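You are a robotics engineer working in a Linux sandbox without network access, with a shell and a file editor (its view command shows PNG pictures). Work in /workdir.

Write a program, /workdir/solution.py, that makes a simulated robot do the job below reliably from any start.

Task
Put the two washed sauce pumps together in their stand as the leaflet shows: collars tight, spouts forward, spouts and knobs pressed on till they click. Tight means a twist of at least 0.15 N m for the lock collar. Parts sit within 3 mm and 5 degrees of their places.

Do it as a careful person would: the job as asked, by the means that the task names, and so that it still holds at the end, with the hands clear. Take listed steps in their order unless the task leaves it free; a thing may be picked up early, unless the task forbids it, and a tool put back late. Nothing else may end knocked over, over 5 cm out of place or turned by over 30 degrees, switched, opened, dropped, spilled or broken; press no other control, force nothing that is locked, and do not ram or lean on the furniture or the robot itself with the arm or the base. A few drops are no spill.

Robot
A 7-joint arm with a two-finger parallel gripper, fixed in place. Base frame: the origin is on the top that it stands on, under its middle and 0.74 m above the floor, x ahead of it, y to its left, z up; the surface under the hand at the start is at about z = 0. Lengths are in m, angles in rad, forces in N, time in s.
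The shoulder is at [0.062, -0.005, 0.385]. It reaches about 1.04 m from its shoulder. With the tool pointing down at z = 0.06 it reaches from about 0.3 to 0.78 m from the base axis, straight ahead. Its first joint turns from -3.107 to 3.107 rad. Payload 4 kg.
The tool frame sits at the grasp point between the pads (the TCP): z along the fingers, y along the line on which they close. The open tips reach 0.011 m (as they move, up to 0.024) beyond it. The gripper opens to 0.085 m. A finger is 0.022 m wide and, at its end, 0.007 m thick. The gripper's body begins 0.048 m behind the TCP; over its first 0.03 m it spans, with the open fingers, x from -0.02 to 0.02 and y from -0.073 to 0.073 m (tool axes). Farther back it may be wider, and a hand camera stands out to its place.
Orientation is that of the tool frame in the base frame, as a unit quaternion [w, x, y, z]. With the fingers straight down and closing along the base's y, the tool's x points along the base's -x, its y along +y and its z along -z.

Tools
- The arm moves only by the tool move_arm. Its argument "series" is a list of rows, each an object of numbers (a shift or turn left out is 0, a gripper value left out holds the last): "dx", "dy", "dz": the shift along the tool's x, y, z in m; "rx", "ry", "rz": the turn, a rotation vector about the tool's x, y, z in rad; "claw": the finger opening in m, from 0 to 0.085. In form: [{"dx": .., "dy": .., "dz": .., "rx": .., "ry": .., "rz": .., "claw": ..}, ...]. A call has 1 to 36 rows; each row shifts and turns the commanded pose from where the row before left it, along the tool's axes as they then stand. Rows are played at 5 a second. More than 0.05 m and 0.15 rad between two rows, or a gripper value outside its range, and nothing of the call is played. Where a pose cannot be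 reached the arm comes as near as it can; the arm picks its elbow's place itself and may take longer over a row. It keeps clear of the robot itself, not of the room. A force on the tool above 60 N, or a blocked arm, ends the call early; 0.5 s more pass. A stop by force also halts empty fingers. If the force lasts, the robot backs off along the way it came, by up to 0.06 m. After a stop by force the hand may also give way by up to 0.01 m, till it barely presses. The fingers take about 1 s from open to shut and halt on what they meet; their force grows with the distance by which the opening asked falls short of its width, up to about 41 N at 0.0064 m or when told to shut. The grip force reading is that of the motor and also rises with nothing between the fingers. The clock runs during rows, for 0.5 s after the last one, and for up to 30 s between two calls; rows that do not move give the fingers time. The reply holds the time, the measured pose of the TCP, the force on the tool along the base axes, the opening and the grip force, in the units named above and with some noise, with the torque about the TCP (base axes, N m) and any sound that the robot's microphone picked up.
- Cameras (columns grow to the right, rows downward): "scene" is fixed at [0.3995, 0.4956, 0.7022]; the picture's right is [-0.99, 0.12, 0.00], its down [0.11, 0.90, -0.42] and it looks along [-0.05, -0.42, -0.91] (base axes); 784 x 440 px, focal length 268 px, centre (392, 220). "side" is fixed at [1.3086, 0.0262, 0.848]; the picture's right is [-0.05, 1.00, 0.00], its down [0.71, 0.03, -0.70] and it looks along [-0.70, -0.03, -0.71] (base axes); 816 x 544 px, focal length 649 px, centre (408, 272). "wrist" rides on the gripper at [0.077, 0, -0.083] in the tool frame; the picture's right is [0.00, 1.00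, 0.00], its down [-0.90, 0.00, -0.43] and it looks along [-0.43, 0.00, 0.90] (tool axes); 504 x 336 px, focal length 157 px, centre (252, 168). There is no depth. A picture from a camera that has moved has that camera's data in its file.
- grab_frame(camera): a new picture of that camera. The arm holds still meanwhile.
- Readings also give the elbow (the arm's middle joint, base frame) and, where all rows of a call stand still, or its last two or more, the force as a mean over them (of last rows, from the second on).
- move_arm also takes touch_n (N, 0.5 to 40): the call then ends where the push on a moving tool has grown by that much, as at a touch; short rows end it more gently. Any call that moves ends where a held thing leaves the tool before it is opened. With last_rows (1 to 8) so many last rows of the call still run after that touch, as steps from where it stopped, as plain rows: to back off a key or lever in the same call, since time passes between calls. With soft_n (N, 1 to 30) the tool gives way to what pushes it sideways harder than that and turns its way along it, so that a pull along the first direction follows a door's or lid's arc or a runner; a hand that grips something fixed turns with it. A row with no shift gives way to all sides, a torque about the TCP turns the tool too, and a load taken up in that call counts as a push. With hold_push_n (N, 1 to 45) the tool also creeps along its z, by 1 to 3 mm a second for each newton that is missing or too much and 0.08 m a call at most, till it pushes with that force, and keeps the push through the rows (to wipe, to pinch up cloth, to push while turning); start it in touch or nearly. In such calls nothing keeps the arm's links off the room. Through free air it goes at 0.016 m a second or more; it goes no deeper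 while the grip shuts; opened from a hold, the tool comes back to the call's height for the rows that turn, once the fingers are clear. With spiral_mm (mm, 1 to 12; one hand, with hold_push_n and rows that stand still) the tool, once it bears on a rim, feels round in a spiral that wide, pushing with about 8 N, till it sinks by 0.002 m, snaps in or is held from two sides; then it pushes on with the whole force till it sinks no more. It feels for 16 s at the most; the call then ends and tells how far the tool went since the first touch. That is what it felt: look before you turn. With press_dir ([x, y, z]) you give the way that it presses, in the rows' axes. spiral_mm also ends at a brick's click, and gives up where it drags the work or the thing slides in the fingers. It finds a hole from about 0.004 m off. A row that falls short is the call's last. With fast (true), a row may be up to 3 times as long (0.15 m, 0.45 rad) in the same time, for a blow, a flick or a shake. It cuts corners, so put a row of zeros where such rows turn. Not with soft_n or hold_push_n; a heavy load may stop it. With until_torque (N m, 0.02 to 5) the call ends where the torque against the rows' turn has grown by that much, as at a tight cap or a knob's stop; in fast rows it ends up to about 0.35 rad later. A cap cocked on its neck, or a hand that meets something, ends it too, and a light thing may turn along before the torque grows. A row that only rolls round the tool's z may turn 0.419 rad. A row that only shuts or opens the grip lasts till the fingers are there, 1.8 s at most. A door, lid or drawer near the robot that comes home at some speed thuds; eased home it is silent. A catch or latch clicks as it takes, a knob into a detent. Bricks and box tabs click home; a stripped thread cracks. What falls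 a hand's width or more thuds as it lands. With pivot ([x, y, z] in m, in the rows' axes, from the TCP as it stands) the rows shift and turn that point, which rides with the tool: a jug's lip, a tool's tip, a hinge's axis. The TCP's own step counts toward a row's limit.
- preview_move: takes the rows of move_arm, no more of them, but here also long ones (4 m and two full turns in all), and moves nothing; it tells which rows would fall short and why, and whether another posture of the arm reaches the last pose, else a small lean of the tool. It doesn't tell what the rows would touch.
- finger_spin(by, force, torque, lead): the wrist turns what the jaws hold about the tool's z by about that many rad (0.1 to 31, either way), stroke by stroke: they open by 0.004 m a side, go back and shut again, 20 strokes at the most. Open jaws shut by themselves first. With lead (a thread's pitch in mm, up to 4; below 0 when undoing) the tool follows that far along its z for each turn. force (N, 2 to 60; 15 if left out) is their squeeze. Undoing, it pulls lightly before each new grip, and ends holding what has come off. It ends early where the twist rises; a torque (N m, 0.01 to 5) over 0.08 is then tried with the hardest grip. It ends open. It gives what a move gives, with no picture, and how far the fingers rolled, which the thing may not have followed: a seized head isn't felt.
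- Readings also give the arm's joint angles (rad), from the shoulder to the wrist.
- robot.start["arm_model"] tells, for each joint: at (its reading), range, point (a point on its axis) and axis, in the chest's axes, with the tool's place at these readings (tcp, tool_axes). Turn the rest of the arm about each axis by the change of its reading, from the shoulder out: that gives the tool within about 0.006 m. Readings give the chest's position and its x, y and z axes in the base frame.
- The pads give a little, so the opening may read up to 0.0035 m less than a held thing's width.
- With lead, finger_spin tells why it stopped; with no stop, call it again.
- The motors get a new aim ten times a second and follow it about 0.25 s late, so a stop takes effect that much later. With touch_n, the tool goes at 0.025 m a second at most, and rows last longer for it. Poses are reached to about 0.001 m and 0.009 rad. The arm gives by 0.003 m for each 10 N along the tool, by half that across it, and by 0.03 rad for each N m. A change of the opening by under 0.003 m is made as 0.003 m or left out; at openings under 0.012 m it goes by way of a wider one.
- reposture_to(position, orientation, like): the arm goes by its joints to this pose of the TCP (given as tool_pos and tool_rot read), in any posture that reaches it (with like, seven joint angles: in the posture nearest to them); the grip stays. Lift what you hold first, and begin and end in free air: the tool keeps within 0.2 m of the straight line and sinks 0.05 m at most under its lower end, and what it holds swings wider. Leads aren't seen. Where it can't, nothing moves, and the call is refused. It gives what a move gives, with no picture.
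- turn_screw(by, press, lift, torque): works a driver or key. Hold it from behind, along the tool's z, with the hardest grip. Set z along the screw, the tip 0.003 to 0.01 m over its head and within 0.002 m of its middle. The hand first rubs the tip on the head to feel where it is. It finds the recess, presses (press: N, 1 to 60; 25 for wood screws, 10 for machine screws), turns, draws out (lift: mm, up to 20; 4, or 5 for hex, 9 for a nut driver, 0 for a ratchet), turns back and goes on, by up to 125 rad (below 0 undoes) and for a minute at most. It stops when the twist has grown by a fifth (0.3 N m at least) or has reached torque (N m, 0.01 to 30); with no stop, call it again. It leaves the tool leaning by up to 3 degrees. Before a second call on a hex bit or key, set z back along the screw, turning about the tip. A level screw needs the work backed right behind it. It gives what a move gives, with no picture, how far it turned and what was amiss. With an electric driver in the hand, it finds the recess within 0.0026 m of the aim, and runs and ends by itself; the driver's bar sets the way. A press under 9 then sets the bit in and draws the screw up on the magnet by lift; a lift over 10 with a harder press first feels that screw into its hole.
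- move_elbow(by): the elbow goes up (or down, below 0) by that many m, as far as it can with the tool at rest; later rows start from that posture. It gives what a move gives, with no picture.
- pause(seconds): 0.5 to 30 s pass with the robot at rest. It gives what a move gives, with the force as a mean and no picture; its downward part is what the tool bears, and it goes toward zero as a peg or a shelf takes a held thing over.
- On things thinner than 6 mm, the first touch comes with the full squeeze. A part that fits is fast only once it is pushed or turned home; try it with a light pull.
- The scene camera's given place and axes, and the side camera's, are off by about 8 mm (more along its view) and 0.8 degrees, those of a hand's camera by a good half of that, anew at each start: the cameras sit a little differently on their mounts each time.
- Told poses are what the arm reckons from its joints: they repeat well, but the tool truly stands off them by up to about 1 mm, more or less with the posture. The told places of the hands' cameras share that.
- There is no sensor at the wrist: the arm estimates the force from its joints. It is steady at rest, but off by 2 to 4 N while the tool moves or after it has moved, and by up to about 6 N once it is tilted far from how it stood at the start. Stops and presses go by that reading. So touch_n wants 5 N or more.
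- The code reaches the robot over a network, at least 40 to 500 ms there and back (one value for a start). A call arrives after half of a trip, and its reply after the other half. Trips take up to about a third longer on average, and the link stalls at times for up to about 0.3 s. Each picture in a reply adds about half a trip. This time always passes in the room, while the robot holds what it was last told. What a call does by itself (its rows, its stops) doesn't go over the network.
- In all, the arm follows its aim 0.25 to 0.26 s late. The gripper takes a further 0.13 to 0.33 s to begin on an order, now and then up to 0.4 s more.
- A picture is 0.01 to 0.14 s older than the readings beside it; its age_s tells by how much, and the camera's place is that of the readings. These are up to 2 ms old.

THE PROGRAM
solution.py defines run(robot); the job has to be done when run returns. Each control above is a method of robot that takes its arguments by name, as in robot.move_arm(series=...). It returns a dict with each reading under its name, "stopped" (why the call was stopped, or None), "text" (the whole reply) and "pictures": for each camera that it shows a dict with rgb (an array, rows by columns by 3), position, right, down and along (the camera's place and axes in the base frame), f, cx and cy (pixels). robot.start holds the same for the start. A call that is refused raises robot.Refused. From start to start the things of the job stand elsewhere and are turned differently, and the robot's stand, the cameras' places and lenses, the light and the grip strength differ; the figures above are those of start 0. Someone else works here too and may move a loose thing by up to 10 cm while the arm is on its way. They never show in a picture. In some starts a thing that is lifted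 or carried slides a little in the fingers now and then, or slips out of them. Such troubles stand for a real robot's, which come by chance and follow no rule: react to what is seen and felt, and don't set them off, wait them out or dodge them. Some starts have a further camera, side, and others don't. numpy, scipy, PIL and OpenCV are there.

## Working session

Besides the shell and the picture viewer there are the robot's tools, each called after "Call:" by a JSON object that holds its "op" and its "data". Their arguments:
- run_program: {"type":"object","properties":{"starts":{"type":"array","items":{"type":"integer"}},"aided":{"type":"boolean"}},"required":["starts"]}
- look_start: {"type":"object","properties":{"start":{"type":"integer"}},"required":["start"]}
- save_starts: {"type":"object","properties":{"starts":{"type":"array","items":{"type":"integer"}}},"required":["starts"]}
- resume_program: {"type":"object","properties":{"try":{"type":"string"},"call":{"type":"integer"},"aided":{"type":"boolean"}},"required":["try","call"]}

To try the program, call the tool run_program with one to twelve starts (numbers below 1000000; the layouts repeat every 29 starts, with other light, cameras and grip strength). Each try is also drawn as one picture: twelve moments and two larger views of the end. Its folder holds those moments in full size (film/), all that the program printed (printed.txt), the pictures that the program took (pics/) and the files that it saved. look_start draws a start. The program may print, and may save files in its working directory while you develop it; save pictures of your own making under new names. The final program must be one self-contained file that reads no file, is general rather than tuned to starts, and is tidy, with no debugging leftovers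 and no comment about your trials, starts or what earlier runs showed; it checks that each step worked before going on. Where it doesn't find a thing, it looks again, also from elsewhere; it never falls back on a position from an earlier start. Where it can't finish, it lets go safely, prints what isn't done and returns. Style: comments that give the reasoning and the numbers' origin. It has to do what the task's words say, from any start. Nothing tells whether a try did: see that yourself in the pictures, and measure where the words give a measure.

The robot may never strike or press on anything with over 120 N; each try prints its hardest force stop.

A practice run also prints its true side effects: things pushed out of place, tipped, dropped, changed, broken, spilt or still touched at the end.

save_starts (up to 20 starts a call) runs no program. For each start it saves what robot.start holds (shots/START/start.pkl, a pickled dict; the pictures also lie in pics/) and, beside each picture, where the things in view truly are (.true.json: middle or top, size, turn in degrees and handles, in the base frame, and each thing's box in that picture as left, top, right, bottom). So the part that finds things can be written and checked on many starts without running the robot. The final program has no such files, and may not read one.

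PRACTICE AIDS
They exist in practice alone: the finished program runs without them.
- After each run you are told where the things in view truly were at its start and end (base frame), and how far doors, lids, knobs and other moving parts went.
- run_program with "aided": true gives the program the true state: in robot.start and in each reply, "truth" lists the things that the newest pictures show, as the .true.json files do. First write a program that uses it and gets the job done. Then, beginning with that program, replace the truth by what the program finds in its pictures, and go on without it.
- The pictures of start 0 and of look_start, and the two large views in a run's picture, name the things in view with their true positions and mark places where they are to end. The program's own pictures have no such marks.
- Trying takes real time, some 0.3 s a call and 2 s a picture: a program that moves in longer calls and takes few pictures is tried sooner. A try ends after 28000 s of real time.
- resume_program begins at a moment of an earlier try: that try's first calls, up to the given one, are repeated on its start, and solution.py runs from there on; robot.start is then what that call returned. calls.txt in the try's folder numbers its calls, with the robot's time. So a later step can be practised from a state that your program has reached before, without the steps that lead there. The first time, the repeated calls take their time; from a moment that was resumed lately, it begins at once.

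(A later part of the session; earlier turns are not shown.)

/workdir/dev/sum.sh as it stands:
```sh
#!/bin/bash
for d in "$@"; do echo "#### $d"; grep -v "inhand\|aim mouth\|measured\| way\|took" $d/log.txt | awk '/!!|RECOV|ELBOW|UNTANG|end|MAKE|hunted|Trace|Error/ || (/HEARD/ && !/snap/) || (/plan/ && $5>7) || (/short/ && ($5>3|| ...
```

```bash
cd /workdir && cat src/g_find.py src/h_survey.py
```

```text
# ---------------------------------------------------------------------------
# Finding things anywhere on the table.
# ---------------------------------------------------------------------------

class Sweep:
    """Pictures laid onto level planes over a patch of the table. What lies in such a plane
    falls onto the same cells from every point of view; the rest is smeared out."""

    def __init__(self, views, frame, low, high, cell):
        self.views, self.frame, self.low, self.cell = views, frame, np.array(low), cell
        self.size = tuple(np.ceil((np.array(high) - low) / cell).astype(int))
        x, y = np.meshgrid(*(np.arange(n) * cell for n in self.size))
        self.x, self.y = (x + low[0]).astype(np.float32), (y + low[1]).astype(np.float32)
        self.layers = {}

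    def _laid(self, z, source):
        """Each picture's source on the plane, with a weight that favours near, steep sight."""
        to_frame = np.array([[self.cell, 0, self.low[0]], [0, self.cell, self.low[1]],
                             [0, 0, z], [0, 0, 1]])
        for view in self.views:
            lens = np.array([[view.f, 0, view.centre[0]], [0, view.f, view.centre[1]], [0, 0, 1]])
            H = lens @ (inv(view.T) @ self.frame @ to_frame)[:3]
            eye = apply(inv(self.frame), view.T[:3, 3]).tolist()
            rise = eye[2] - z
            weight = rise ** 4 / ((self.x - eye[0]) ** 2 + (self.y - eye[1]) ** 2 + rise ** 2) ** 3
            ahead = cv2.warpPerspective(view.clear(), H, self.size, flags=cv2.WARP_INVERSE_MAP)
            depth = (inv(view.T) @ self.frame)[2].tolist()
            weight *= ahead * (depth[0] * self.x + depth[1] * self.y + depth[2] * z + depth[3] > 0)
            yield weight, cv2.warpPerspective(source(view), H, self.size, borderMode=cv2.BORDER_REPLICATE,
                                              flags=cv2.WARP_INVERSE_MAP | cv2.INTER_LINEAR)

    def colour(self, name, z):
        total, weights = 0, 0.05
        for weight, mask in self._laid(z, lambda view: view.mask(name)):
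            total, weights = total + weight * mask, weights + weight
        return total / weights

    def edges(self, level, heading):
        """Evidence of an edge in a plane (levels are 6 mm apart) along one of 12 headings."""
        if level not in self.layers:
            total, weights = 0, 0.3
            for weight, image in self._laid(level * 6 * MM, lambda view: view.image):
                gx, gy = (cv2.Sobel(image, -1, *order, ksize=1) for order in ((1, 0), (0, 1)))
                xx, yy, xy = (cv2.transform(v, np.ones((1, 3))) for v in (gx * gx, gy * gy, gx * gy))
                # Twice the gradient's angle, so that dark on light counts like light on dark.
                # It saturates at 25 grey levels, and clutter of all headings cancels out.
                scale = weight / (xx + yy + 25 ** 2)
                total, weights = total + np.dstack([(yy - xx) * scale, -2 * xy * scale]), weights + weight
            self.layers[level] = cv2.GaussianBlur(total / weights[..., None], (0, 0), 0.6)
        if (level, heading) not in self.layers:
            twice = 2 * heading * np.pi / 12
            along = np.array([[np.cos(twice), np.sin(twice)]])
            self.layers[level, heading] = cv2.transform(self.layers[level], along)
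        return self.layers[level, heading]

    def match(self, kind, T):
        """For each cell, how well the kind's edges fit with the pose T moved there."""
        eye = apply(inv(T), EZ * 5)
        P, tangent, _ = kind.edges(eye, T[2, :3])
        shown = ~kind.hides(P, eye)
        P, tangent = apply(T, P[shown]), unit(tangent[shown]) @ T[:3, :3].T
        level = np.abs(tangent[:, 2]) < 0.7
        keys = np.c_[P[:, :2] / self.cell, P[:, 2] / (6 * MM),
                     np.arctan2(tangent[:, 1], tangent[:, 0]) * 12 / np.pi][level].round().astype(int)
        keys = keys[::max(1, len(keys) // 70)]
        total = np.zeros(self.size[::-1], np.float32)
        for x, y, z, heading in keys:
            there = np.s_[max(y, 0):min(y, 0) or None, max(x, 0):min(x, 0) or None]
            here = np.s_[max(-y, 0):min(-y, 0) or None, max(-x, 0):min(-x, 0) or None]
            total[here] += self.edges(max(z, 0), heading % 12)[there]
        return total / len(keys)

    def place(self, row, column):
        return self.frame @ flat(self.x[row, column], self.y[row, column])

    def best(self, kind, T, headings, count=1, bonus=0.0):
        """Scores and poses of the best matches, with the pose T turned to any of these headings.
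        bonus is added to each cell's score."""
        score, which = np.full(self.size[::-1], -9.0), np.zeros(self.size[::-1])
        for heading in headings:
            match = self.match(kind, flat(0, 0, 0, heading) @ T) + bonus
            which[match > score] = heading
            score = np.maximum(score, match)
        rows, columns = np.nonzero(score == cv2.dilate(score, np.ones((7, 7))))
        cells = sorted(zip(rows, columns), key=lambda cell: -score[cell])[:count]
        return [(score[cell], self.place(*cell) @ flat(0, 0, 0, which[cell]) @ T) for cell in cells]

    def covers(self, point):
        cell = (apply(inv(self.frame), point)[:2] - self.low) / self.cell
        return (cell > 0).all() and (cell < self.size).all()

    def only_near(self, x, y, radius):
        return np.where(np.hypot(self.x - x, self.y - y) < radius, 0, -5)


def resting(kind, down, ground=0.0):
    """The kind lying with that side down, its middle over the origin."""
    R = between(down, -EZ) if down[2] < 0.99 else rot(np.pi * EX)
    middle = R @ kind.middle
    return pose((-middle[0], -middle[1], ground - (kind.points @ R[2]).min()), R)


# The mats' middles in the frame of the stand (x forward). They may lie some cm off these.
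MAT_PLACES = {PARTS_MAT: (0.0, 0.245), JAR_MAT: (0.0, -0.235)}


def find_bench(views):
    """The stand's frame, roughly, from the two green mats at its sides; and the share of the
    less visible mat that shows."""
    sweep = Sweep(views, np.eye(4), (-0.6, -1.1), (1.2, 1.1), 0.01)
    green = (sweep.colour('green', MAT_TOP) > 0.2).astype(np.float32)
    x, y = np.meshgrid(*[np.arange(-45, 46) * 0.01] * 2)
    best = (-1, None, 0)
    for yaw in np.arange(0, 360, 5) * DEG:
        ahead, left = np.cos(yaw) * x + np.sin(yaw) * y, np.cos(yaw) * y - np.sin(yaw) * x
        shares = []
        for place in MAT_PLACES.values():
            mat = (np.abs(ahead - place[0]) < MAT_HALF[0]) & (np.abs(left - place[1]) < MAT_HALF[1])
            shares.append(cv2.filter2D(green, -1, (mat / mat.sum()).astype(np.float32),
                                       borderType=cv2.BORDER_CONSTANT))
        # The stand faces the table's front, and so away from the robot.
        score = (shares[0] + shares[1]) * (np.cos(yaw) * sweep.x + np.sin(yaw) * sweep.y > 0)
        cell = np.unravel_index(score.argmax(), score.shape)
        if score[cell] > best[0]:
            best = (score[cell], sweep.place(*cell) @ flat(0, 0, 0, yaw), min(s[cell] for s in shares))
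    return best[1:]


def find_fixtures(views, frame, mount):
    """The stand, the two mats and the leaflet. The camera's mount is fitted along with them."""
    sweep = Sweep(views, frame, (-0.5, -0.5), (0.25, 0.5), 4 * MM)
    headings = np.arange(-12, 12.1, 1.5) * DEG
    fixtures = [Thing(kind, sweep.best(kind, np.eye(4), headings, 1, sweep.only_near(*at, 0.09))[0][1], views)
                for kind, at in {STAND: (0, 0), **MAT_PLACES}.items()]
    calibrate(mount, fixtures, fixtures, (8, 6, 5, 4, 4, 3, 3, 2, 2, 2, 1.5, 1.5))
    # The leaflet stands behind the stand and leans back by 31 degrees. Its foot can be mistaken
    # for other lines, so each guess is checked by all four edges in the board's own plane.
    sweep = Sweep(views, fixtures[0].T, (-0.55, -0.45), (0, 0.45), 4 * MM)
    behind, leaning = sweep.only_near(-0.24, 0, 0.16), up(6 * MM) @ turn(EY, 59 * DEG)
    guesses = [guess for heading in headings for guess in sweep.best(LEAFLET, leaning, [heading], 3, behind)]
    boards = []
    for _, T in sorted(guesses, key=lambda guess: -guess[0])[:30]:
        plane = Sweep(views, T, (-0.32, -0.36), (0.02, 0.36), 4 * MM)
        boards += plane.best(LEAFLET, np.eye(4), [0], 1, np.where(np.abs(plane.x) < 5 * MM, 0, -5))
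    boards = [Thing(LEAFLET, T, views) for _, T in sorted(boards, key=lambda board: -board[0])[:6]]
    for board in boards:
        fit(board, views, fixtures, spread(20, 2, 1, 3), (6, 6) + COARSE)
    return fixtures + [max(boards, key=lambda board: support(board, views, fixtures)[0])]


def find_blue_mat(views, stand):
    """The nearest thing of the job next door, in a list; an empty one if it isn't there."""
    sweep = Sweep(views, stand.T, (-0.45, -0.75), (0.1, -0.35), 4 * MM)
    blue = cv2.blur(sweep.colour('blue', MAT_TOP), (60, 30))
    mat = Thing(BLUE_MAT, sweep.best(BLUE_MAT, np.eye(4), np.arange(-9, 10, 1.5) * DEG, 1, 2 * blue)[0][1])
    fit(mat, views, [], spread(5, 0.1, 0.1, 2), COARSE)
    return [mat] * (paint(mat, views, [], 'blue') > 0.25)


def ground_under(P, things, margin=0.0):
    """The height of the table under points, or of a mat if they are that far within its edge."""
    height = np.zeros(np.shape(P)[:-1])
    for mat in things:
        if mat.kind in MAT_PLACES:
            height[(np.abs(apply(inv(mat.T), P)[..., :2]) < MAT_HALF - margin).all(-1)] = MAT_TOP
    return height


def float_of(thing, others):
    """How far a thing is above the table and the mats; below 0 if it reaches into them."""
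    P = apply(thing.T, thing.kind.points)
    return (P[:, 2] - ground_under(P, others, 2.5 * MM)).min()


def distance_between(a, b):
    return b.kind.distance(apply(inv(b.T) @ a.T, a.kind.points)).min()


def overlap(a, b):
    """How deep two things reach into each other; below 0 if they are apart."""
    apart = norm(a.middle - b.middle)
    if apart > a.kind.radius + b.kind.radius + 0.01:
        return -0.01
    # Two that lie in the same place have no face within the other.
    return max(-distance_between(a, b), -distance_between(b, a), min(a.kind.radius, b.kind.radius) * 0.7 - apart)


def belief(thing, views, others):
    """How well pictures bear out a thing, by its edges and by its colour. A thing that is
    there gets 0.45 to 0.85; a chance fit on other things seldom gets over 0.4."""
    edges, share = support(thing, views, others)
    edges *= min(2 * share, 1)
    if thing.kind.colour is None:
        # Steel and white plastic mirror a little of a mat, but are never mostly green.
        return edges * min(2 - 2 * paint(thing, views, others, 'green'), 1)
    return np.sqrt(edges * max(paint(thing, views, others, thing.kind.colour), 0))


BELIEVED = 0.41


def turned(kind, T, R):
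    """A pose after a rotation, in the base's axes, about the kind's middle."""
    middle = apply(T, kind.middle)
    return pose(middle, R) @ pose(-middle) @ T


def nearest_rest(thing, rests):
    """Of these directions in a thing's frame, the one that points down most; in the base's axes."""
    return thing.T[:3, :3] @ max(rests, key=lambda rest: -thing.T[2, :3] @ rest)


def square_up(thing):
    """Give a round thing the spin in which its y axis is level. A ring has no top or bottom."""
    if thing.kind is BALL:
        thing.T = pose(thing.middle - BALL.middle)
    if thing.kind is RING and thing.T[2, 2] < 0:
        thing.T = turned(RING, thing.T, rot(np.pi * thing.T[:3, 0]))
    if thing.kind.turns == 0:
        thing.T = thing.T @ turn(EZ, np.arctan2(-thing.T[2, 1], -thing.T[2, 0]))


def lay_down(thing, others):
    """Let a thing sink and tip, in small steps, until it rests on the table and the mats."""
    for _ in range(5):
        P, centre = apply(thing.T, thing.kind.points), apply(thing.T, thing.kind.weight)
        rates = np.c_[np.ones(len(P)), np.cross(P - centre, EZ)[:, :2]]
        rise, *tip = linprog((1, 0, 0), -rates, P[:, 2] - ground_under(P, others, 2 * MM),
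                             bounds=[(None, None)] + [(-5 * DEG, 5 * DEG)] * 2).x
        thing.T = pose(centre + rise * EZ, rot((*tip, 0))) @ pose(-centre) @ thing.T
        if norm(tip) < DEG:
            return


def refine(thing, views, others):
    """Fit a loose thing, and give the belief in it. A small or thin one shows its height and lean
    only roughly; they are known from the way it rests, unless it clearly leans on something."""
    kind, planar = thing.kind, spread(6, 0.1, 0.1, 10)
    square_up(thing)
    level = Thing(kind, thing.T)
    fit(thing, views, others, spread(6, 4, 8, 10), COARSE)
    rating, thing.level = belief(thing, views, others), False
    if kind.radius < 30 * MM:
        level.T = turned(kind, level.T, between(nearest_rest(level, kind.rests + kind.falls), -EZ))
        P = apply(level.T, kind.points)
        ground = ground_under([thing.middle], others)[0] if P[:, 2].min() < 0.05 else PLATE_TOP
        level.T[2, 3] += ground - P[:, 2].min()
        fit(level, views, others, planar, COARSE)
    elif kind is SPOUT and tilt_of(level.T) > 60 * DEG and level.middle[2] < 0.05:
        for _ in range(2):
            lay_down(level, others)
            fit(level, views, others, planar, COARSE)
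    elif kind is SPOUT:
        fit(level, views, others, spread(1.5, 1, 1, 5), COARSE)
    else:
        level = None
    if level and float_of(level, others) > -1.5 * MM and belief(level, views, others) > rating - 0.05:
        thing.T, thing.level, rating = level.T, True, max(rating, belief(level, views, others))
    square_up(thing)
    return rating


def swivelled(kind, seat, views, others):
    """The pose on a seat that the pictures bear out best; a spout may point any way there."""
    if kind is not SPOUT or tilt_of(seat) > 10 * DEG:
        return seat
    things = [Thing(kind, seat @ turn(EZ, angle * DEG)) for angle in range(0, 360, 10)]
    for thing in things:
        fit(thing, views, others, spread(1, 0.7, 0.5, 6), (4, 2))
    best = max(things, key=lambda thing: belief(thing, views, others))
    fit(best, views, others, spread(1, 0.7, 0.5, 6))
    return best.T


def rate(kind, poses, views, others, rests):
    """Fit a thing from each of these poses, and from the twins of the best. Gives those that are
    upright or near one of the rests, with their ratings, the best first. A pose that only a fall brings
    about needs more proof."""
    def rated(T):
        thing = Thing(kind, T, views)
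        rating = refine(thing, views, others)
        usual, unusual = (nearest_rest(thing, some)[2] for some in (kind.rests, rests))
        return rating - 0.06 * (unusual < usual) - 0.05 * (kind.radius < 30 * MM and not thing.level), thing

    found = sorted(map(rated, poses), key=lambda sighting: -sighting[0])
    found += [rated(turned(kind, thing.T, rot(np.pi * thing.T[:3, :3] @ axis)))
              for _, thing in found[:4] for axis in kind.twins]
    found = [(rating, thing) for rating, thing in found if nearest_rest(thing, rests + [-EZ])[2] < -0.69]
    return sorted(found, key=lambda sighting: -sighting[0])


def guess(kind, sweep, others, bonus, ground, rests):
    """Poses in which the pictures may show a thing of that kind."""
    guesses = []
    for down in rests:
        T = resting(kind, down, ground)
        # Headings so close that the outline moves by 5 mm from one to the next.
        turns = kind.turns if abs(down[2]) > 0.99 else 1
        headings = np.arange(0, 2 * np.pi / turns, 5 * MM / kind.radius) if turns else [0]
        coloured = sweep.colour(kind.colour, apply(T, kind.middle)[2]) if kind.colour else 0
        found = sweep.best(kind, T, headings, 6, bonus + coloured)
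        # The best two of each way to rest are always tried.
        guesses += [(score + (k < 2), T) for k, (score, T) in enumerate(found) if score > 0.1]
    poses = [T for _, T in sorted(guesses, key=lambda guess: -guess[0])[:14]]
    # Thin, shiny parts that stand in their seats on the mat show little in a level plane.
    for mat in others:
        if mat.kind is PARTS_MAT and ground < 0.05:
            seats = [mat.T @ flat(x * MM, y * MM, MAT_TOP) for x, y in SEATS.get(kind, ())]
            poses += [swivelled(kind, T, sweep.views, others) for T in seats if sweep.covers(T[:3, 3])]
    return poses


def find_parts(sweep, known, wanted, fallen=False, ground=MAT_TOP / 2, hints=()):
    """Up to the wanted number of each kind, lying at about that height beside the known things.
    hints are further poses to try."""
    found = []
    # What lies on a blue mat belongs to another job.
    size = round(0.05 / sweep.cell)
    foreign = cv2.blur(sweep.colour('blue', MAT_TOP), (size, size)) > 0.25
    for kind, count in wanted.items():
        others = known + found
        taken = np.uint8(foreign & (kind not in (JAR, COVER)))
        for other in others:
            P = apply(inv(sweep.frame) @ other.T, other.kind.points)
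            if other.kind not in (LEAFLET, PEDESTAL):
                P = P[np.abs(P[:, 2] - ground - 20 * MM) < 8 * MM]
            if len(P) and other.kind not in (*MAT_PLACES, SURROUNDINGS, COVER if ground > 0.05 else None):
                hull = cv2.convexHull(np.int32((P[:, :2] - sweep.low) / sweep.cell))
                cv2.fillConvexPoly(taken, hull, 1)
        rests = kind.rests + kind.falls * fallen
        hinted = [swivelled(kind, T, sweep.views, others) for T in hints]
        poses = guess(kind, sweep, others, -5.0 * taken, ground, rests)
        for rating, thing in rate(kind, poses + hinted, sweep.views, others, rests):
            # A part that is still at a hinted pose may well be on a peg or a rod.
            stayed = any(norm(thing.middle - apply(T, kind.middle)) < 6 * MM for T in hinted)
            solid = [t for t in known + found if t.kind not in MAT_PLACES]
            if count and rating > BELIEVED and (stayed or (
                    all(overlap(thing, t) < min(5 * MM, kind.radius / 5) for t in solid)
                    and -7 * MM < float_of(thing, others) < ground + 8 * MM)):
                found.append(thing)
                count -= 1
    return found


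# ---------------------------------------------------------------------------
# The survey: one look over the whole bench.
# ---------------------------------------------------------------------------

# The patch of the table that the job takes up, in the stand's frame.
BENCH = (-0.33, -0.56), (0.27, 0.58)


def locate_bench(room):
    """The stand's frame, roughly: from the first pictures, or else by looking round."""
    arm = room.arm
    views = [View(picture, told_pose(picture), np.zeros(6), *((arm.T, arm.width) if name == 'wrist' else ()))
             for name, picture in arm.robot.start['pictures'].items()]
    arm.follow([shifted(arm.T, EZ * max(0.34 - arm.T[2, 3], 0.01))], 0.085)
    for bearing in (0, 30, -30, None):
        frame, share = find_bench(views)
        if share > 0.3:
            return frame
        if bearing is not None:
            views.append(room.look_at(rot(bearing * DEG * EZ) @ EX * 0.5, 0.45))
    raise Trouble('the two green mats were not found')


def look_over(room, frame, distance):
    """Two rows of pictures, a fifth of a metre apart, so that each spot shows in several."""
    ys = np.linspace(-0.42, 0.42, 5) * (-1 if apply(inv(frame), room.arm.T[:3, 3])[1] > 0 else 1)
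    stops = [(0.08, y, EX) for y in ys] + [(-0.13, y, EY * np.sign(y + 0.01)) for y in ys[::-1]]
    views = []
    for x, y, lean in stops:
        with contextlib.suppress(Trouble):
            views.append(room.look_at(apply(frame, (x, y, 0)), distance, frame[:3, :3] @ (EZ + 0.35 * lean)))
    return views


def missing_parts(room):
    return {kind: count - len(room.of(kind)) for kind, count in KIT.items() if len(room.of(kind)) < count}


def search_bench(room, frame, views, fallen=False):
    """Add the parts that are still missing, where these pictures show them."""
    sweep = Sweep(views, frame, *BENCH, 3 * MM)
    room.things += find_parts(sweep, room.others(), missing_parts(room), fallen)


def read_labels(stand, views):
    """Turn the stand's frame to face the way that its labels do; gives the y of the bay with the
    red label. The labels are 80 by 20 mm, halfway up the bays' front walls."""
    def share(colour, x, y):
        P = apply(stand.T, [(x * 63.5 * MM, (y * BAY_PITCH / 2 + along) * MM, z * MM)
                            for along in range(-24, 25, 4) for z in range(18, 35, 4)])
        shown = [(view, P[view.shows(P, [stand])]) for view in views]
        return max([view.at(view.mask(colour), view.project(Q)[None]).mean() for view, Q in shown
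                    if len(Q) > 20], default=0)

    readings = {(x, y): share('red', x, y) + max(share('yellow', x, -y), share('orange', x, -y))
                for x in (1, -1) for y in (1, -1)}
    x, y = max(readings, key=readings.get)
    if readings[x, y] < 0.25:
        return None
    stand.T = stand.T @ turn(EZ, np.pi * (x < 0))
    return x * y * BAY_PITCH / 2 * MM


def survey(room):
    """Find everything, and which bay is for ketchup."""
    # Until the things are known, the hand keeps above the tallest, the leaflet (0.27 m).
    room.things, room.floor = [Thing(PEDESTAL, np.eye(4))], 0.285
    frame = locate_bench(room)
    surroundings = Thing(SURROUNDINGS, frame)
    room.things.append(surroundings)
    views = look_over(room, frame, 0.39)
    find_pads(views)
    fixtures = find_fixtures(views, frame, room.arm.mount)
    if min(support(thing, views, fixtures)[0] for thing in fixtures) < 0.33:
        views += look_over(room, fixtures[0].T, 0.45)
        fixtures = find_fixtures(views, frame, room.arm.mount)
    stand = fixtures[0]
    surroundings.T = stand.T
    room.things += fixtures + find_blue_mat(views, stand)
    search_bench(room, stand.T, views)
    # A part that wasn't found may be in the way; a jar or a plunger is up to 0.15 m high.
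    room.floor = 0.15 * bool(missing_parts(room))
    # Near pictures with the hand turned all round lay bare how the camera is mounted.
    start = room.arm.chart()
    rolls = np.array([60, 140, 220, 300])[::1 if start[3] < np.pi else -1] * DEG
    bearing = to_chart(pose(stand.middle, DOWN))[1]
    near = []
    for roll in rolls:
        side = rot((bearing + roll) * EZ) @ -EX
        near.append(room.look_at(stand.middle, 0.19, EZ + 0.4 * side, target=stand, side=side))
    near.append(room.look_at(stand.middle, 0.22, stand.T[:3, :3] @ (EZ + EX), target=stand))
    level = fixtures[:3] + [t for t in room.things if t.kind in (COLLAR, RING) and tilt_of(t.T) < DEG]
    for thing in level:
        thing.views = views + near
    calibrate(room.arm.mount, level, room.things, COARSE + (1.5, 1.5))
    ketchup = read_labels(stand, near)
    if ketchup is None:
        near.append(room.look_at(stand.middle, 0.22, stand.T[:3, :3] @ (EZ - EX), target=stand))
        ketchup = read_labels(stand, near + views)
    if ketchup is None:
        raise Trouble("the stand's labels could not be read")
    if missing_parts(room):
        search_bench(room, stand.T, look_over(room, stand.T, 0.28))
    room.ketchup, room.floor = ketchup, 0.0
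```

```bash
cd /workdir && cat src/j_handle.py; dev/sum.sh runs/034_start189 | cut -c1-220 | head -60
```

```text
# ---------------------------------------------------------------------------
# Finding a part again, taking it and setting it down.
# ---------------------------------------------------------------------------

def look_twice(room, point, distance, target=None):
    """Two near pictures from different directions, which tell heights too."""
    views = [room.look_at(point, distance, target=target)]
    with contextlib.suppress(Trouble):
        views.append(room.look_at(point, distance, unlike=views, target=target))
    return views


def find_near(room, kind, point, views, reach, left_out=None, hints=()):
    """A thing of that kind within reach of a point, on the table or on a pump's plate, or None."""
    frame = room.of(STAND)[0].T
    centre = apply(inv(frame), point)[:2]
    sweep = Sweep(views, frame, centre - reach, centre + reach, 2 * MM)
    hints = [left_out.T] if left_out else hints
    grounds = [MAT_TOP / 2]
    if kind.radius < 60 * MM and any(t.mounted and norm(t.middle - point) < 0.2 for t in room.of(COVER)):
        grounds.insert(0 if point[2] > 0.1 and left_out else 1, PLATE_TOP)
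    # Unless one may have fallen, the usual ways to rest are tried first.
    for fallen, ground in itertools.product((False, True)[kind in room.lost:], grounds):
        for thing in find_parts(sweep, room.others(left_out), {kind: 1}, fallen, ground, hints):
            return thing
    return None


def inspect(room, thing):
    """Measure a loose thing from near by. Someone may have moved it, or one of its neighbours,
    by up to 0.1 m; it is then found again or given up as lost."""
    for _ in range(3):
        point = thing.middle
        views = look_twice(room, point, 0.15 + 0.9 * thing.kind.radius, thing)
        seen = find_near(room, thing.kind, point, views, 0.025, thing)
        seen = seen or find_near(room, thing.kind, point, views, 0.14, thing)
        if seen is None:
            room.lose(thing)
            raise Trouble(f'the {thing.kind.name} is no longer where it was')
        thing.T, thing.level, thing.views = seen.T, seen.level, views
        for other in room.others(thing):
            if other.kind in KIT and not other.mounted and norm(other.middle - point) < 0.22:
                edges, share = support(other, views, room.others())
                if share > 0.7 and edges < 0.15:
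                    other.T = (find_near(room, other.kind, other.middle, views, 0.14, other) or other).T
        if norm(thing.middle - point) < 0.04:
            return


def hunt(room, kind, hints):
    """Look for a missing part: round the place where one was lost, then over the whole bench.
    hints are poses that it may have dropped into."""
    count = len(room.of(kind))
    if kind in room.lost:
        point = room.lost[kind] * (1, 1, 0)
        views = []
        for wish in (EZ, EZ + 0.7 * EY, EZ - 0.7 * EY, EZ + 0.7 * EX):
            with contextlib.suppress(Trouble):
                views.append(room.look_at(point, 0.3, room.of(STAND)[0].T[:3, :3] @ wish, views))
        thing = views and find_near(room, kind, point, views, 0.22, hints=hints)
        if thing:
            room.things.append(thing)
            return
    for distance in (0.3, 0.39):
        frame = room.of(STAND)[0].T
        search_bench(room, frame, look_over(room, frame, distance), True)
        if len(room.of(kind)) > count:
            return
    raise Missing(f'no {kind.name} was found')


def reach_for(room, choices):
    """Go to just before the first of these plans' grips that the arm can get to."""
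    if abs(room.arm.angles[4]) > 2:
        room.untangle()
    for plan in itertools.islice(choices, 12):
        way = room.way_to(backed(plan.tool, BACK_OFF), plan.opening)
        if way and room.arm.can_follow(way + [plan.tool, shifted(plan.tool, EZ * LIFT)]):
            room.go(way, plan.opening)
            return plan
    return None


def close_on(room, tool, width):
    """Go the last stretch to a grip, wary of a touch, and shut the fingers on that width."""
    arm = room.arm
    # The force reading wanders by 4 N in motion, so 11 N is a sure touch.
    touched = arm.feel(tool, 11)
    if not touched:
        arm.settle(tool)
        opening = arm.width
        arm.jaws(0)
        if abs(arm.width - width) < 3.5 * MM and arm.width > MM:
            return
        arm.jaws(opening)
    arm.follow([backed(tool, BACK_OFF)], stride=0.02)
    raise Trouble('the hand met something on its way in' if touched else 'the fingers missed the part')


def take(room, thing, plan, lift=LIFT):
    """From just before the grip: check the part once more, grip it and lift it."""
    arm, others = room.arm, room.others(thing)
    view = room.snap()
    thing.T = plan.part
    fit(thing, thing.views + [view] * 2, others, spread(2, 0.1, 0.1, 3) if thing.level else spread(2, 1, 2, 3))
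    edges, share = support(thing, [view], others)
    if (share > 0.4 and edges < 0.18) or gap(thing.T, plan.part)[0] > 6 * MM:
        raise Trouble(f'the {thing.kind.name} was moved')
    close_on(room, thing.T @ inv(plan.part) @ plan.tool, plan.hold[2])
    room.held, room.hold, room.origin = thing, plan.hold, arm.T
    arm.clicked = thing.cramped = False
    room.in_hand = between_pads(inv(arm.T) @ thing.T, plan.hold)
    arm.follow([shifted(arm.T, EZ * lift)], stride=0.02)


def between_pads(T, hold):
    """A part's pose in the tool frame, once the pads have drawn its hold into their middle plane."""
    a, b = apply(T, hold[:2])
    middle, way = (a + b) / 2, unit(b - a)
    return pose(middle * (1, 0, 1), between(way, unit(way * (1, 0, 1)))) @ pose(-middle) @ T


def measure_in_hand(room, view):
    """The part can only have slid along the pads and turned between them."""
    kind, others, axes = room.held.kind, room.others(), view.tool[:3, :3]
    # A small part hardly shows its lean, and has no weight to speak of that would swing it.
    swing = (3 if kind.radius > 35 * MM else 0.5) * DEG
    doubt = np.array([1.2 * MM, 0.3 * MM, 0.5 * MM, 0.5 * DEG, swing, 0.5 * DEG])
    if room.hold[3] is None and kind.turns:
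        # Held by a round section, it may also have turned about that.
        doubt[3:] = np.maximum(doubt[3:], 5 * DEG * np.abs(room.in_hand[:3, 2]))
    start, grip = view.held.T, view.tool @ up(tip_reach(room.hold[2]) - 8 * MM)
    fits = []
    for slide, angle in itertools.product((0, 4 * MM, 9 * MM), (0, 9 * DEG, -9 * DEG)):
        view.held.T = shifted(grip @ turn(EY, angle) @ inv(grip) @ start, -EZ * slide)
        loose = (2.5 if slide else 1, 1, 4 if slide else 1, 1, 4 * DEG / swing if angle else 1, 1)
        fit(view.held, [view], others, doubt * loose, COARSE, axes)
        # A looser fit always looks a little better; a slide, and more so a swing, has to be plain.
        fits.append((support(view.held, [view], others)[0] - 0.05 * bool(slide) - 0.1 * bool(angle), view.held.T))
    room.in_hand = between_pads(inv(view.tool) @ max(fits, key=lambda fit: fit[0])[1], room.hold)
    view.held.T = room.held.T = view.tool @ room.in_hand


def aiming_pose(room, place):
    """The tool's pose over a place; a little aside, if the camera then sees the mouth past the part."""
    over = shifted(place.T, EZ * (place.entry + HOVER)) @ inv(room.in_hand)
    mouth = apply(place.T, [(x * MM, y * MM, place.entry) for x in (-9, 9) for y in (-9, 9)])
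    obstacles, away = room.obstacles(), unit(over[:3, 0] * (-1, -1, 0))
    for aside in (0, 10, 20, 30) if place.play else ():
        T = shifted(over, away * aside * MM)
        back = inv(T @ room.in_hand)
        if (not room.held.kind.hides(apply(back, mouth), apply(back @ T, LENS)).any()
                and np.isfinite(strain(T)) and obstacles.hand_room(T, room.arm.width, room.load()) > 8 * MM):
            return T
    return over


def take_aim(room, place):
    """From above a place, measure the part and its host in one picture, so that the errors of
    camera and arm cancel. Gives the tool's poses where the two first meet and at the end."""
    view = room.snap()
    measure_in_hand(room, view)
    goal = place.T
    if place.play:
        host = Thing(place.host.kind, place.host.T)
        fit(host, [view], room.others(place.host), spread(1.2, 0.4, 0.1, 0.7))
        goal = host.T @ place.offset
    mouth = shifted(goal, EZ * place.entry)
    if place.guide:
        rod = Thing(place.guide.kind, goal @ inv(place.T) @ place.guide.T)
        fit(rod, [view], room.others(place.guide), spread(0.5, 0.1, 0.4, 1))
        mouth[:2, 3] = apply(rod.T, EZ * rod.kind.points[:, 2].max())[:2]
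    return mouth @ inv(room.in_hand), goal @ inv(room.in_hand)


# After a touch the hand gives way by up to 2 mm; the lowest rim stands 8 mm above its seat.
SEATED = 4.2 * MM


def work_in(room, place, mouth, seat):
    """Lower the part to its seat. Where it stands on a rim, feel round for the way in: first
    along the camera's line of sight, where the aim is least sure. Gives how far it is still up."""
    arm = room.arm

    def on_line(height, aside):
        T = blend(seat, mouth, np.clip((height - seat[2, 3]) / max(place.entry, MM), 0, 1))
        T[2, 3] = height
        return shifted(T, aside)

    def sink(height, aside):
        arm.settle(on_line(height, aside))
        arm.feel(on_line(seat[2, 3] - place.beyond, aside), 7)
        return arm.T[2, 3]

    if place.shallow:
        # Touch the rim on purpose first. No error in height can then pass for being in.
        aside = unit(mouth[:3, 1] * (1, 1, 0)) * 3.5 * MM
        arm.follow([on_line(mouth[2, 3] + 7 * MM, aside)], stride=0.02)
        error = sink(mouth[2, 3] + 7 * MM, aside) - mouth[2, 3]
        if error > -4.5 * MM:
            mouth, seat = shifted(mouth, EZ * error), shifted(seat, EZ * error)
        arm.follow([on_line(mouth[2, 3] + 3 * MM, aside)])
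    else:
        arm.follow([shifted(mouth, EZ * 3 * MM)], stride=0.02)
    sight = unit((arm.T[:3, :3] @ -LENS) * (1, 1, 0))
    pattern = [rot(angle * DEG * EZ) @ sight * ring * 1.2 * place.play for ring, angle in (
        (1, 0), (1, 180), (1, 90), (1, 270), (1.5, 45), (1.5, 225), (1.5, 135), (1.5, 315), (2, 0), (2, 180))]
    centre, steps = np.zeros(3), list(pattern)
    height = sink(mouth[2, 3] + 3 * MM, centre)
    while place.play and height > seat[2, 3] + SEATED and steps:
        aside = centre + steps.pop(0)
        arm.play([shifted(arm.T, EZ * 2.5 * MM)])
        reached = sink(height + 2.5 * MM, aside)
        if reached < height - SEATED:
            centre, height, steps = aside, reached, list(pattern)
    return arm.T[2, 3] - seat[2, 3]


def let_go(room, opening):
    arm = room.arm
    thing, room.held = room.held, None
    thing.T = arm.T @ room.in_hand
    arm.jaws(opening)
    arm.follow([backed(arm.T, BACK_OFF)], stride=0.02)


def set_down(room, place, opening, forces=()):
    """Carry the held part to a place and set it down there; push it home with these forces."""
    arm, kind = room.arm, room.held.kind
    for _ in range(3):
        room.travel(aiming_pose(room, place))
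        mouth, seat = take_aim(room, place)
        if gap(arm.T, mouth)[1] > 2 * DEG:
            # The part hangs askew. Set it straight, and measure again from there.
            arm.follow([aiming_pose(room, place)])
            mouth, seat = take_aim(room, place)
        if abs(arm.width - room.hold[2]) > 4 * MM:
            raise Slipped('the fingers no longer hold the part')
        if norm((arm.T - mouth)[:2, 3]) > 6 * MM:
            arm.follow([shifted(mouth, EZ * (HOVER - 10 * MM))], stride=0.02)
        short = work_in(room, place, mouth, seat)
        # A part that is well on its rod can't fall off, and finds the rest of the way when let go.
        if short < SEATED or not place.play or (place.guide and short < place.entry - 35 * MM):
            if forces:
                arm.press(forces)
            let_go(room, opening)
            return
        arm.follow([shifted(arm.T, EZ * (place.entry + HOVER - short))], stride=0.02)
    raise Trouble(f'the {kind.name} would not go in')


def put_aside(room):
    """Free the hand safely: set the part back where it was taken."""
    arm = room.arm
    # It may be part way into a bore or onto a rod, and has to come straight up out of that.
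    for _ in range(4):
        if room.obstacles().hand_room(arm.T, arm.width, room.load()) < 10 * MM and arm.T[2, 3] < 0.3:
            arm.follow([shifted(arm.T, EZ * 0.03)], stride=0.02)
    room.travel(shifted(room.origin, EZ * LIFT))
    arm.feel(shifted(room.origin, -EZ * 2 * MM), 7)
    let_go(room, min(room.hold[2] + 12 * MM, 0.085))


def move_aside(room, thing, rests):
    """Lay a loose thing on one of these rests; whether there was a grip for that."""
    inspect(room, thing)
    plan = reach_for(room, sure_plans(room, thing, rests))
    if plan:
        take(room, thing, plan)
        set_down(room, plan.place, plan.release)
    return bool(plan)


def easiest_lift(room, thing, things):
    """What it would cost to lay a thing aside if these were the things on the bench."""
    then = copy.copy(room)
    then.things = things
    return next((plan.cost for plan in plans(then, thing, all_rests(then, thing))), np.inf)


def make_room(room, thing):
    """Move away the loose neighbour that is most in the way of the hand. Where that would not
    help, allow the grips for a cramped spot."""
    def helps(*gone):
        return np.isfinite(easiest_lift(room, thing, room.others(*gone)))

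    near = [t for t in room.others(thing) if t.kind in KIT and not t.mounted and distance_between(t, thing) < 0.12]
    if near and helps(*near):
        for other in sorted(near, key=lambda t: (not helps(t), distance_between(t, thing) - t.middle[2] / 2)):
            rests = []
            for rest in all_rests(room, other):
                apart = distance_between(Thing(other.kind, rest.T), thing)
                if apart > distance_between(other, thing) + 0.02:
                    rests.append(dataclasses.replace(rest, onward=60 * max(0.12 - apart, 0)))
            if move_aside(room, other, rests):
                return
    if thing.cramped:
        raise Trouble(f'no grip on the {thing.kind.name} was found')
    thing.cramped = True
#### runs/034_start189
 101  151 p25 survey ['cover'] [-1.4 1.2 -3.2]
 247  350 p57 !! hunt no cover was found
 360  506 p83 !! hunt no cover was found
 360  506 p83 RECOVER no cover was found
 440  612 p103 !! hunt no cover was found
 440  612 p103 RECOVER no cover was found
 442  625 p103 end real 765
```

```bash
cd /workdir && cat src/k_job.py
```

```text
# ---------------------------------------------------------------------------
# The job, in the leaflet's order.
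# ---------------------------------------------------------------------------

NECK, NIPPLE = -17, 32
# How each part sits, in mm in the frame of the cover: x, the height of its foot, from how far
# above that it can touch what is there already, its play to each side, and from how far up it
# finds its seat by itself.
FITTINGS = {
    JAR: (0, -18, 39, 2.5, 0),
    COVER: (0, 0, 90, 1.5, 0),
    # No finger fits into the bore: the ball is let go in its mouth, and runs down to its seat.
    BALL: (NECK, 108, 2, 3.0, 0),
    PLUNGER: (NECK, 28, 82, 0.8, 0),
    COLLAR: (NECK, 101, 64, 1.2, 0),
    RING: (NECK, 115, 50, 0.8, 2.5),
    RED_KNOB: (NECK, 157, 8, 0.8, 0),
    YELLOW_KNOB: (NECK, 157, 8, 0.8, 0),
    VALVE: (NIPPLE, 94, 8.7, 1.0, 0),
    SPOUT: (NIPPLE, 95, 21, 0.8, 0),
}
ON_THE_ROD = (COLLAR, RING, RED_KNOB, YELLOW_KNOB)
# The collar goes down by this much on its thread, whose pitch is 2.5 mm.
THREAD = 4 * MM
# Push fits take up to 45 N. The robot stops by itself at 60 N.
PUSHES = (32, 45, 52)
# What is pushed home while it is still held. A valve is only snug, and doesn't click.
PUSHED_HOME = {SPOUT: PUSHES, VALVE: (18,)}


class Pump:
    """One bay of the stand, and the parts that are mounted in it."""

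    def __init__(self, room, stand, y, knob):
        self.room, self.stand, self.knob = room, stand, knob
        self.bay = flat(0, y, 8 * MM)
        self.parts, self.offsets = {}, {}

    def place(self, kind):
        x, z, entry, play, slack = np.array(FITTINGS[kind]) * MM
        if kind is JAR:
            return Place(self.stand, self.bay, entry, play)
        if kind is COVER:
            jar = self.parts[JAR]
            forward = np.pi * (jar.T[:3, 0] @ self.stand.T[:3, 0] < 0)
            return Place(jar, flat(0, 0, -FITTINGS[JAR][1] * MM, forward), entry, play)
        return Place(self.parts[COVER], flat(x, 0, z), entry, play, slack, 4 * MM * (kind is not BALL),
                     self.parts[PLUNGER] if kind in ON_THE_ROD else None, kind is SPOUT)

    def measure(self):
        """Look at the pump after it was touched, which may have shifted it in its bay."""
        room = self.room
        views = [room.snap()]
        point = apply(self.stand.T @ self.bay, EZ * 0.12)
        with contextlib.suppress(Trouble):
            views.append(room.look_at(point, 0.19, self.stand.T[:3, :3] @ (EZ + 0.5 * EX), views,
                                      self.parts.get(COVER)))
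        if COVER in self.parts:
            fit(self.parts[COVER], views, room.others(), spread(3, 0.5, 0.2, 3), COARSE)
        for kind, offset in self.offsets.items():
            self.parts[kind].T = self.parts[COVER].T @ offset
        if PLUNGER in self.parts:
            fit(self.parts[PLUNGER], views, room.others(), spread(0.4, 0.3, 0.7, 1))
        return views

    def accept(self, thing, offset=None):
        """Count a part as mounted; from now on it goes with the cover."""
        offset = self.seat_of(thing) if offset is None else offset
        thing.mounted, self.parts[thing.kind] = True, thing
        if thing.kind is COVER:
            self.offsets[JAR] = inv(offset)
        elif thing.kind is not JAR:
            self.offsets[thing.kind] = offset
            thing.T = self.parts[COVER].T @ offset

    def seat_of(self, thing):
        """Where a mounted thing sits in its host's frame; a spout may still point aside."""
        place = self.place(thing.kind)
        return place.offset @ turn(EZ, yaw_of(inv(place.T) @ thing.T) * (thing.kind is SPOUT))

    def sits(self, thing):
        """Whether a thing's pose is that of its place. Small parts show their lean poorly, but
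        can't lean much without standing high."""
        kind, T = thing.kind, self.place(thing.kind).host.T @ self.seat_of(thing)
        askew = min(gap(T @ like, thing.T)[1] for like in likenesses(kind)) if kind.turns else tilt_of(thing.T)
        allowed = 8 * DEG if kind is SPOUT else max(4 * DEG, 4 * MM / kind.radius)
        return norm(thing.middle - apply(T, kind.middle)) < 5 * MM and askew < allowed

    def lost_within(self, kind, radius):
        """Whether a part of that kind went missing so near over its place."""
        room = self.room
        return (kind in missing_parts(room) and kind in room.lost
                and norm((room.lost[kind] - self.place(kind).T[:3, 3])[:2]) < radius)

    def choose(self, kind):
        """The loose part to take next. One that went missing is looked for first, lest it be in the way."""
        room, place = self.room, self.place(kind)
        if kind in missing_parts(room):
            try:
                hunt(room, kind, [place.T])
            except Trouble:
                if not room.loose(kind) or self.lost_within(kind, 0.05):
                    raise
        return min(room.loose(kind), key=lambda t: t.failures + norm(t.middle - place.T[:3, 3])
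                   - 9 * (distance_between(t, place.host) < 5 * MM))

    def bring(self, kind):
        """Take a loose part of that kind to its place; by way of a rest if no one grip does it."""
        room, place, thing = self.room, self.place(kind), self.choose(kind)
        thing.failures += 1
        for _ in range(5):
            inspect(room, thing)
            if self.sits(thing):
                return thing
            plan = reach_for(room, self.ways(thing, place))
            if plan is None:
                make_room(room, thing)
                continue
            take(room, thing, plan)
            set_down(room, plan.place, plan.release, PUSHED_HOME.get(kind, ()) if plan.wish is place else ())
            if plan.wish is place:
                return thing
            thing.failures = 0
        raise Trouble(f'the {kind.name} could not be brought to its place')

    def ways(self, thing, place):
        """Plans that take a thing to its place, or to a rest on the way there; the easiest first."""
        room, kind = self.room, thing.kind
        yield from itertools.islice(itertools.takewhile(lambda plan: plan.cost < REGRIP + 2,
                                                        plans(room, thing, [place])), 4)
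        if kind is SPOUT:
            # It may also go onto its nipple turned aside, where there is room for any grip.
            aside = [place.after(turn(EZ, angle * DEG), firm=False, beyond=0) for angle in range(-75, 76, 15)]
            ready = vacant(room, thing, peg_places(room) + aside)
        else:
            ready = open_places(room, thing, UPRIGHT)
        ready = list(leading_to(room, thing, ready, [place]))
        # Where the hand can't get at it the right way, it first has to be laid down another way.
        lying = [rest for rest in all_rests(room, thing) if tilt_of(rest.T) > DEG]
        yield from sure_plans(room, thing, [place, *ready, *leading_to(room, thing, lying, ready)])

    def mount(self, kind):
        """Put a part in its place, and see that it is there."""
        if kind is BALL:
            # One that slipped right over the bore has most likely fallen in.
            self.check_ball(None if self.lost_within(BALL, 10 * MM) else self.bring(BALL))
        else:
            self.check(self.bring(kind))

    def check(self, thing):
        """Look whether a part sits in its place; a click has already told that of a push fit."""
        room, kind = self.room, thing.kind
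        views, others = self.measure(), room.others(thing)
        thing.T, thing.views = swivelled(kind, thing.T, views, others), views
        fit(thing, views, others, spread(2, 3, 2, 3), COARSE)
        if not (room.arm.clicked and kind in (SPOUT, self.knob)):
            if belief(thing, views, others) < 0.25:
                room.lose(thing)
                raise Trouble(f'the {kind.name} is not seen in its place')
            if not self.sits(thing):
                raise Trouble(f'the {kind.name} does not sit right')
        self.accept(thing)

    def check_ball(self, ball):
        """The bore is too dark to see into. The ball is in if it isn't seen anywhere round the pump."""
        room, point = self.room, self.place(BALL).T[:3, 3]
        room.things = room.others(ball)
        room.lost.pop(BALL, None)
        views = self.measure()
        stray = find_near(room, BALL, point, views, 0.16)
        room.things.append(stray or Thing(BALL, np.eye(4)))
        if stray:
            raise Trouble('the ball missed the bore')
        self.accept(room.things[-1], flat(NECK * MM, 0, 6 * MM))

    def come_over(self, height, opening):
        """Go to just above an upright pose on the pump's axis, with the fingers' tips at that
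        height in the cover's frame; gives the pose."""
        room = self.room
        point = apply(self.parts[COVER].T, (NECK * MM, 0, height))
        tools = [pose(point, rot(spin * EZ) @ DOWN) for spin in SPINS]
        start = room.arm.chart()
        for tool in sorted(tools, key=lambda T: strain(T) + 0.3 * travel_cost(start, T))[:8]:
            way = room.way_to(backed(tool, BACK_OFF), opening)
            if way and room.arm.can_follow(way + [tool]):
                room.go(way, opening)
                return tool
        raise Trouble('the hand could not get over the pump')

    def collar_height(self, views):
        """How far the collar stands above where it is tight."""
        collar, cover = self.parts[COLLAR], self.parts[COVER]
        fit(collar, views, self.room.others(), spread(0.5, 3, 0.5, 1), COARSE)
        return (inv(cover.T) @ collar.T)[2, 3] - FITTINGS[COLLAR][1] * MM + THREAD

    def tighten(self):
        """Screw the collar down with twice the twist that counts as tight."""
        room, arm, width = self.room, self.room.arm, COLLAR.holds[0][2]
        # The tips stay 5 mm above the collar's foot, and so clear of the nipple as they go round.
        tool = self.come_over(self.offsets[COLLAR][2, 3] + 5 * MM + tip_reach(width), width + 16 * MM)
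        close_on(room, tool, width)
        for _ in range(2):
            tight = arm.spin(by=15, force=20, torque=0.35, lead=2.5)
            if arm.stop:
                break
        arm.jaws(width + 20 * MM)
        left_at = arm.T
        arm.follow([backed(arm.T, BACK_OFF + 0.01)], stride=0.02)
        high = self.collar_height(self.measure())
        self.offsets[COLLAR] = flat(NECK * MM, 0, FITTINGS[COLLAR][1] * MM - THREAD + max(high, 0) * (high > 2 * MM))
        if tight and high > 2 * MM:
            # It has jammed before its seat: back it off by a turn, to start the thread anew.
            close_on(room, self.come_over((inv(self.parts[COVER].T) @ left_at)[2, 3], width + 16 * MM), width)
            arm.spin(by=-6, force=30, lead=-2.5)
            arm.jaws(width + 16 * MM)
            arm.follow([backed(arm.T, BACK_OFF + 0.01)], stride=0.02)
        if not tight or high > 2 * MM:
            raise Trouble('the collar is not tight on its seat')

    def centre(self):
        """Screwing and pressing drag the pump about in its bay. Slide it back to the middle."""
        room, arm, cover = self.room, self.room.arm, self.parts[COVER]
        home = Place(self.stand, self.bay @ up(-FITTINGS[JAR][1] * MM))
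        for _ in range(2):
            goal = shifted(home.T, EZ * (cover.T[2, 3] - home.T[2, 3]))
            if norm((goal - cover.T)[:2, 3]) < 1.5 * MM and abs(wrap(yaw_of(goal) - yaw_of(cover.T))) < 2 * DEG:
                return
            stay = [Place(cover, np.eye(4), -HOVER, firm=True)]
            plan = reach_for(room, plans(room, cover, stay, 0, along=self.parts[JAR]))
            if plan is None:
                return
            close_on(room, plan.tool, plan.hold[2])
            motion = flat(*goal[:3, 3], yaw_of(goal)) @ inv(flat(*cover.T[:3, 3], yaw_of(cover.T)))
            target = motion @ plan.tool
            # The jar lags by its play under the cover: go a little beyond, and come back.
            beyond = shifted(target, unit((goal - cover.T)[:3, 3]) * 0.7 * MM)
            arm.play([blend(arm.T, beyond, 0.5), beyond, beyond, target])
            arm.settle(target)
            arm.jaws(plan.opening)
            arm.follow([backed(arm.T, BACK_OFF)], stride=0.02)
            cover.T = goal
            self.measure()

    def press_knob(self):
        """The knob takes more force than the pads hold by friction, so the shut tips push it."""
        arm = self.room.arm
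        if not arm.clicked:
            top = self.offsets[self.knob][2, 3] + self.knob.points[:, 2].max()
            tool = self.come_over(top + tip_reach(0), 0.0)
            arm.follow([backed(tool, 8 * MM)], stride=0.02)
            arm.settle(backed(tool, 5 * MM))
            if arm.feel(backed(tool, -6 * MM), 7):
                arm.press(PUSHES)
            arm.follow([backed(tool, BACK_OFF)], stride=0.02)
        if not arm.clicked:
            raise Trouble('the knob did not click')

    def fit_spout(self):
        """The spout goes on forward and is pushed home at once, if there is a grip for that.
        Otherwise it goes on pointing aside, and is turned afterwards."""
        def done():
            return self.room.arm.clicked and abs(yaw_of(self.offsets[SPOUT])) < 3.5 * DEG

        if SPOUT not in self.parts:
            self.mount(SPOUT)
        if not done():
            self.turn_spout()
        if not done():
            raise Trouble('the spout is not forward and clicked on')

    def turn_spout(self):
        """Take the spout by its tube and turn it forward. A loose one binds on its nipple, which
        is 7 mm high: it is lifted off that, though not off the valve, and then pushed home."""
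        room, arm, spout = self.room, self.room.arm, self.parts[SPOUT]
        place = dataclasses.replace(self.place(SPOUT), entry=0 if arm.clicked else 11 * MM)
        axis, angle = pose(place.T[:3, 3]), yaw_of(inv(spout.T) @ place.T)
        swing = np.array([up(place.entry) @ axis @ turn(EZ, a) @ inv(axis) for a in np.linspace(0, angle, 10)])
        obstacles = room.obstacles(spout)

        def free(plan):
            return all(np.isfinite(strain(T)) and obstacles.hand_room(T, plan.hold[2]) > MM for T in swing @ plan.tool)

        grips = plans(room, spout, [dataclasses.replace(place, entry=-HOVER, play=0)], 0)
        plan = reach_for(room, filter(free, itertools.islice(grips, 40)))
        if plan is None:
            raise Trouble('no grip on the spout was found')
        if arm.clicked:
            close_on(room, plan.tool, plan.hold[2])
            arm.follow(swing @ plan.tool)
            arm.settle(swing[-1] @ plan.tool)
            arm.jaws(plan.release)
            arm.follow([backed(arm.T, BACK_OFF)], stride=0.02)
        else:
            del self.parts[SPOUT], self.offsets[SPOUT]
            spout.mounted = spout.level = False
            take(room, spout, plan, place.entry)
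            arm.follow(swing @ plan.tool)
            if work_in(room, place, *take_aim(room, place)) < SEATED:
                arm.press(PUSHES)
            let_go(room, plan.release)
        self.check(spout)

    def steps(self):
        """The leaflet's pictures 2 to 10, each as named steps."""
        def mounting(kind):
            return f'{kind.name} in place', functools.partial(self.mount, kind)

        return [[mounting(JAR)], [mounting(COVER)], [mounting(BALL)], [mounting(PLUNGER)],
                [mounting(COLLAR), ('collar tight', self.tighten), ('centred', self.centre)],
                [mounting(RING)], [mounting(self.knob), ('knob pressed on', self.press_knob)],
                [mounting(VALVE)], [('spout forward and pressed on', self.fit_spout)],
                [('centred at the end', self.centre)]]


def clear_round_stand(room, pumps):
    """Once the pumps stand, the hand may not get at a small part right beside them. Such a part
    is laid aside while the stand is still empty."""
    stand, order = pumps[0].stand, list(FITTINGS)
    for thing in room.others():
        if thing.kind in order[2:] and distance_between(thing, stand) < 0.05:
            done = order[:order.index(thing.kind)]
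            built = [Thing(kind, stand.T @ pump.bay @ flat(x * MM, 0, (z - FITTINGS[JAR][1]) * MM))
                     for pump in pumps for kind, (x, z, *_) in FITTINGS.items() if kind in done]
            later = easiest_lift(room, thing, [t for t in room.things if t.kind not in done] + built)
            # Where it would only be awkward later, that doesn't call for moving other things now.
            for _ in range(4 * (later > 3)):
                if move_aside(room, thing, all_rests(room, thing)) or np.isfinite(later):
                    break
                make_room(room, thing)


def recover(room, trouble):
    """Leave the hand empty, and out from between things."""
    arm = room.arm
    if room.held and not isinstance(trouble, Slipped):
        try:
            put_aside(room)
        except Trouble as more:
            trouble = more
    if room.held and not isinstance(trouble, Slipped):
        # No way back: lower it to whatever is beneath.
        with contextlib.suppress(Trouble):
            arm.feel(shifted(arm.T, -EZ * arm.T[2, 3]), 7)
    if room.held:
        thing, room.held = room.held, None
        thing.T = arm.T @ room.in_hand
        room.lose(thing)
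    if arm.shut:
        with contextlib.suppress(Trouble):
            arm.jaws(min(max(arm.width + 10 * MM, 0.02), 0.085))
    with contextlib.suppress(Trouble):
        for _ in range(4):
            if room.obstacles().hand_room(arm.T, arm.width) < 10 * MM:
                arm.follow([backed(arm.T, 0.03)], stride=0.02)
        if isinstance(trouble, Tangled):
            room.untangle()


def persevere(room, action, tries):
    """Carry out a step, and after trouble start it anew. Gives the last trouble if it never worked."""
    while True:
        try:
            action()
            return None
        except Trouble as trouble:
            recover(room, trouble)
            # A search of the whole bench is thorough; two in vain are enough.
            tries -= 4 if isinstance(trouble, Missing) else 1
            if tries <= 0:
                return trouble
            print(f'Trying again, as {trouble}.')


def assemble(room, pumps):
    """Do each picture of the leaflet for both pumps. Gives what is left undone."""
    persevere(room, functools.partial(clear_round_stand, room, pumps), 3)
    steps = [(pump, *step) for picture in zip(*(pump.steps() for pump in pumps))
             for pump, some in zip(pumps, picture) for step in some]
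    for number, (_, _, action) in enumerate(steps):
        trouble = persevere(room, action, 7)
        if trouble:
            return [f'{name} ({pump.knob.name} pump)' for pump, name, _ in steps[number:]], trouble
    return [], None


def run(robot):
    room = Room(robot)
    undone, trouble = ['all steps'], persevere(room, functools.partial(survey, room), 3)
    if trouble is None:
        stand = room.of(STAND)[0]
        undone, trouble = assemble(room, [Pump(room, stand, room.ketchup, RED_KNOB),
                                          Pump(room, stand, -room.ketchup, YELLOW_KNOB)])
    # Leave the hand open, and higher than anything on the bench.
    with contextlib.suppress(Trouble):
        here = room.arm.chart()
        room.arm.follow(chart_line(here, at_height(here, max(here[2], 0.36))))
        room.arm.jaws(0.085)
    if undone:
        print(f'Stopped, as {trouble}. Not done: {", ".join(undone)}.')
    else:
        print('Both pumps are assembled.')
```

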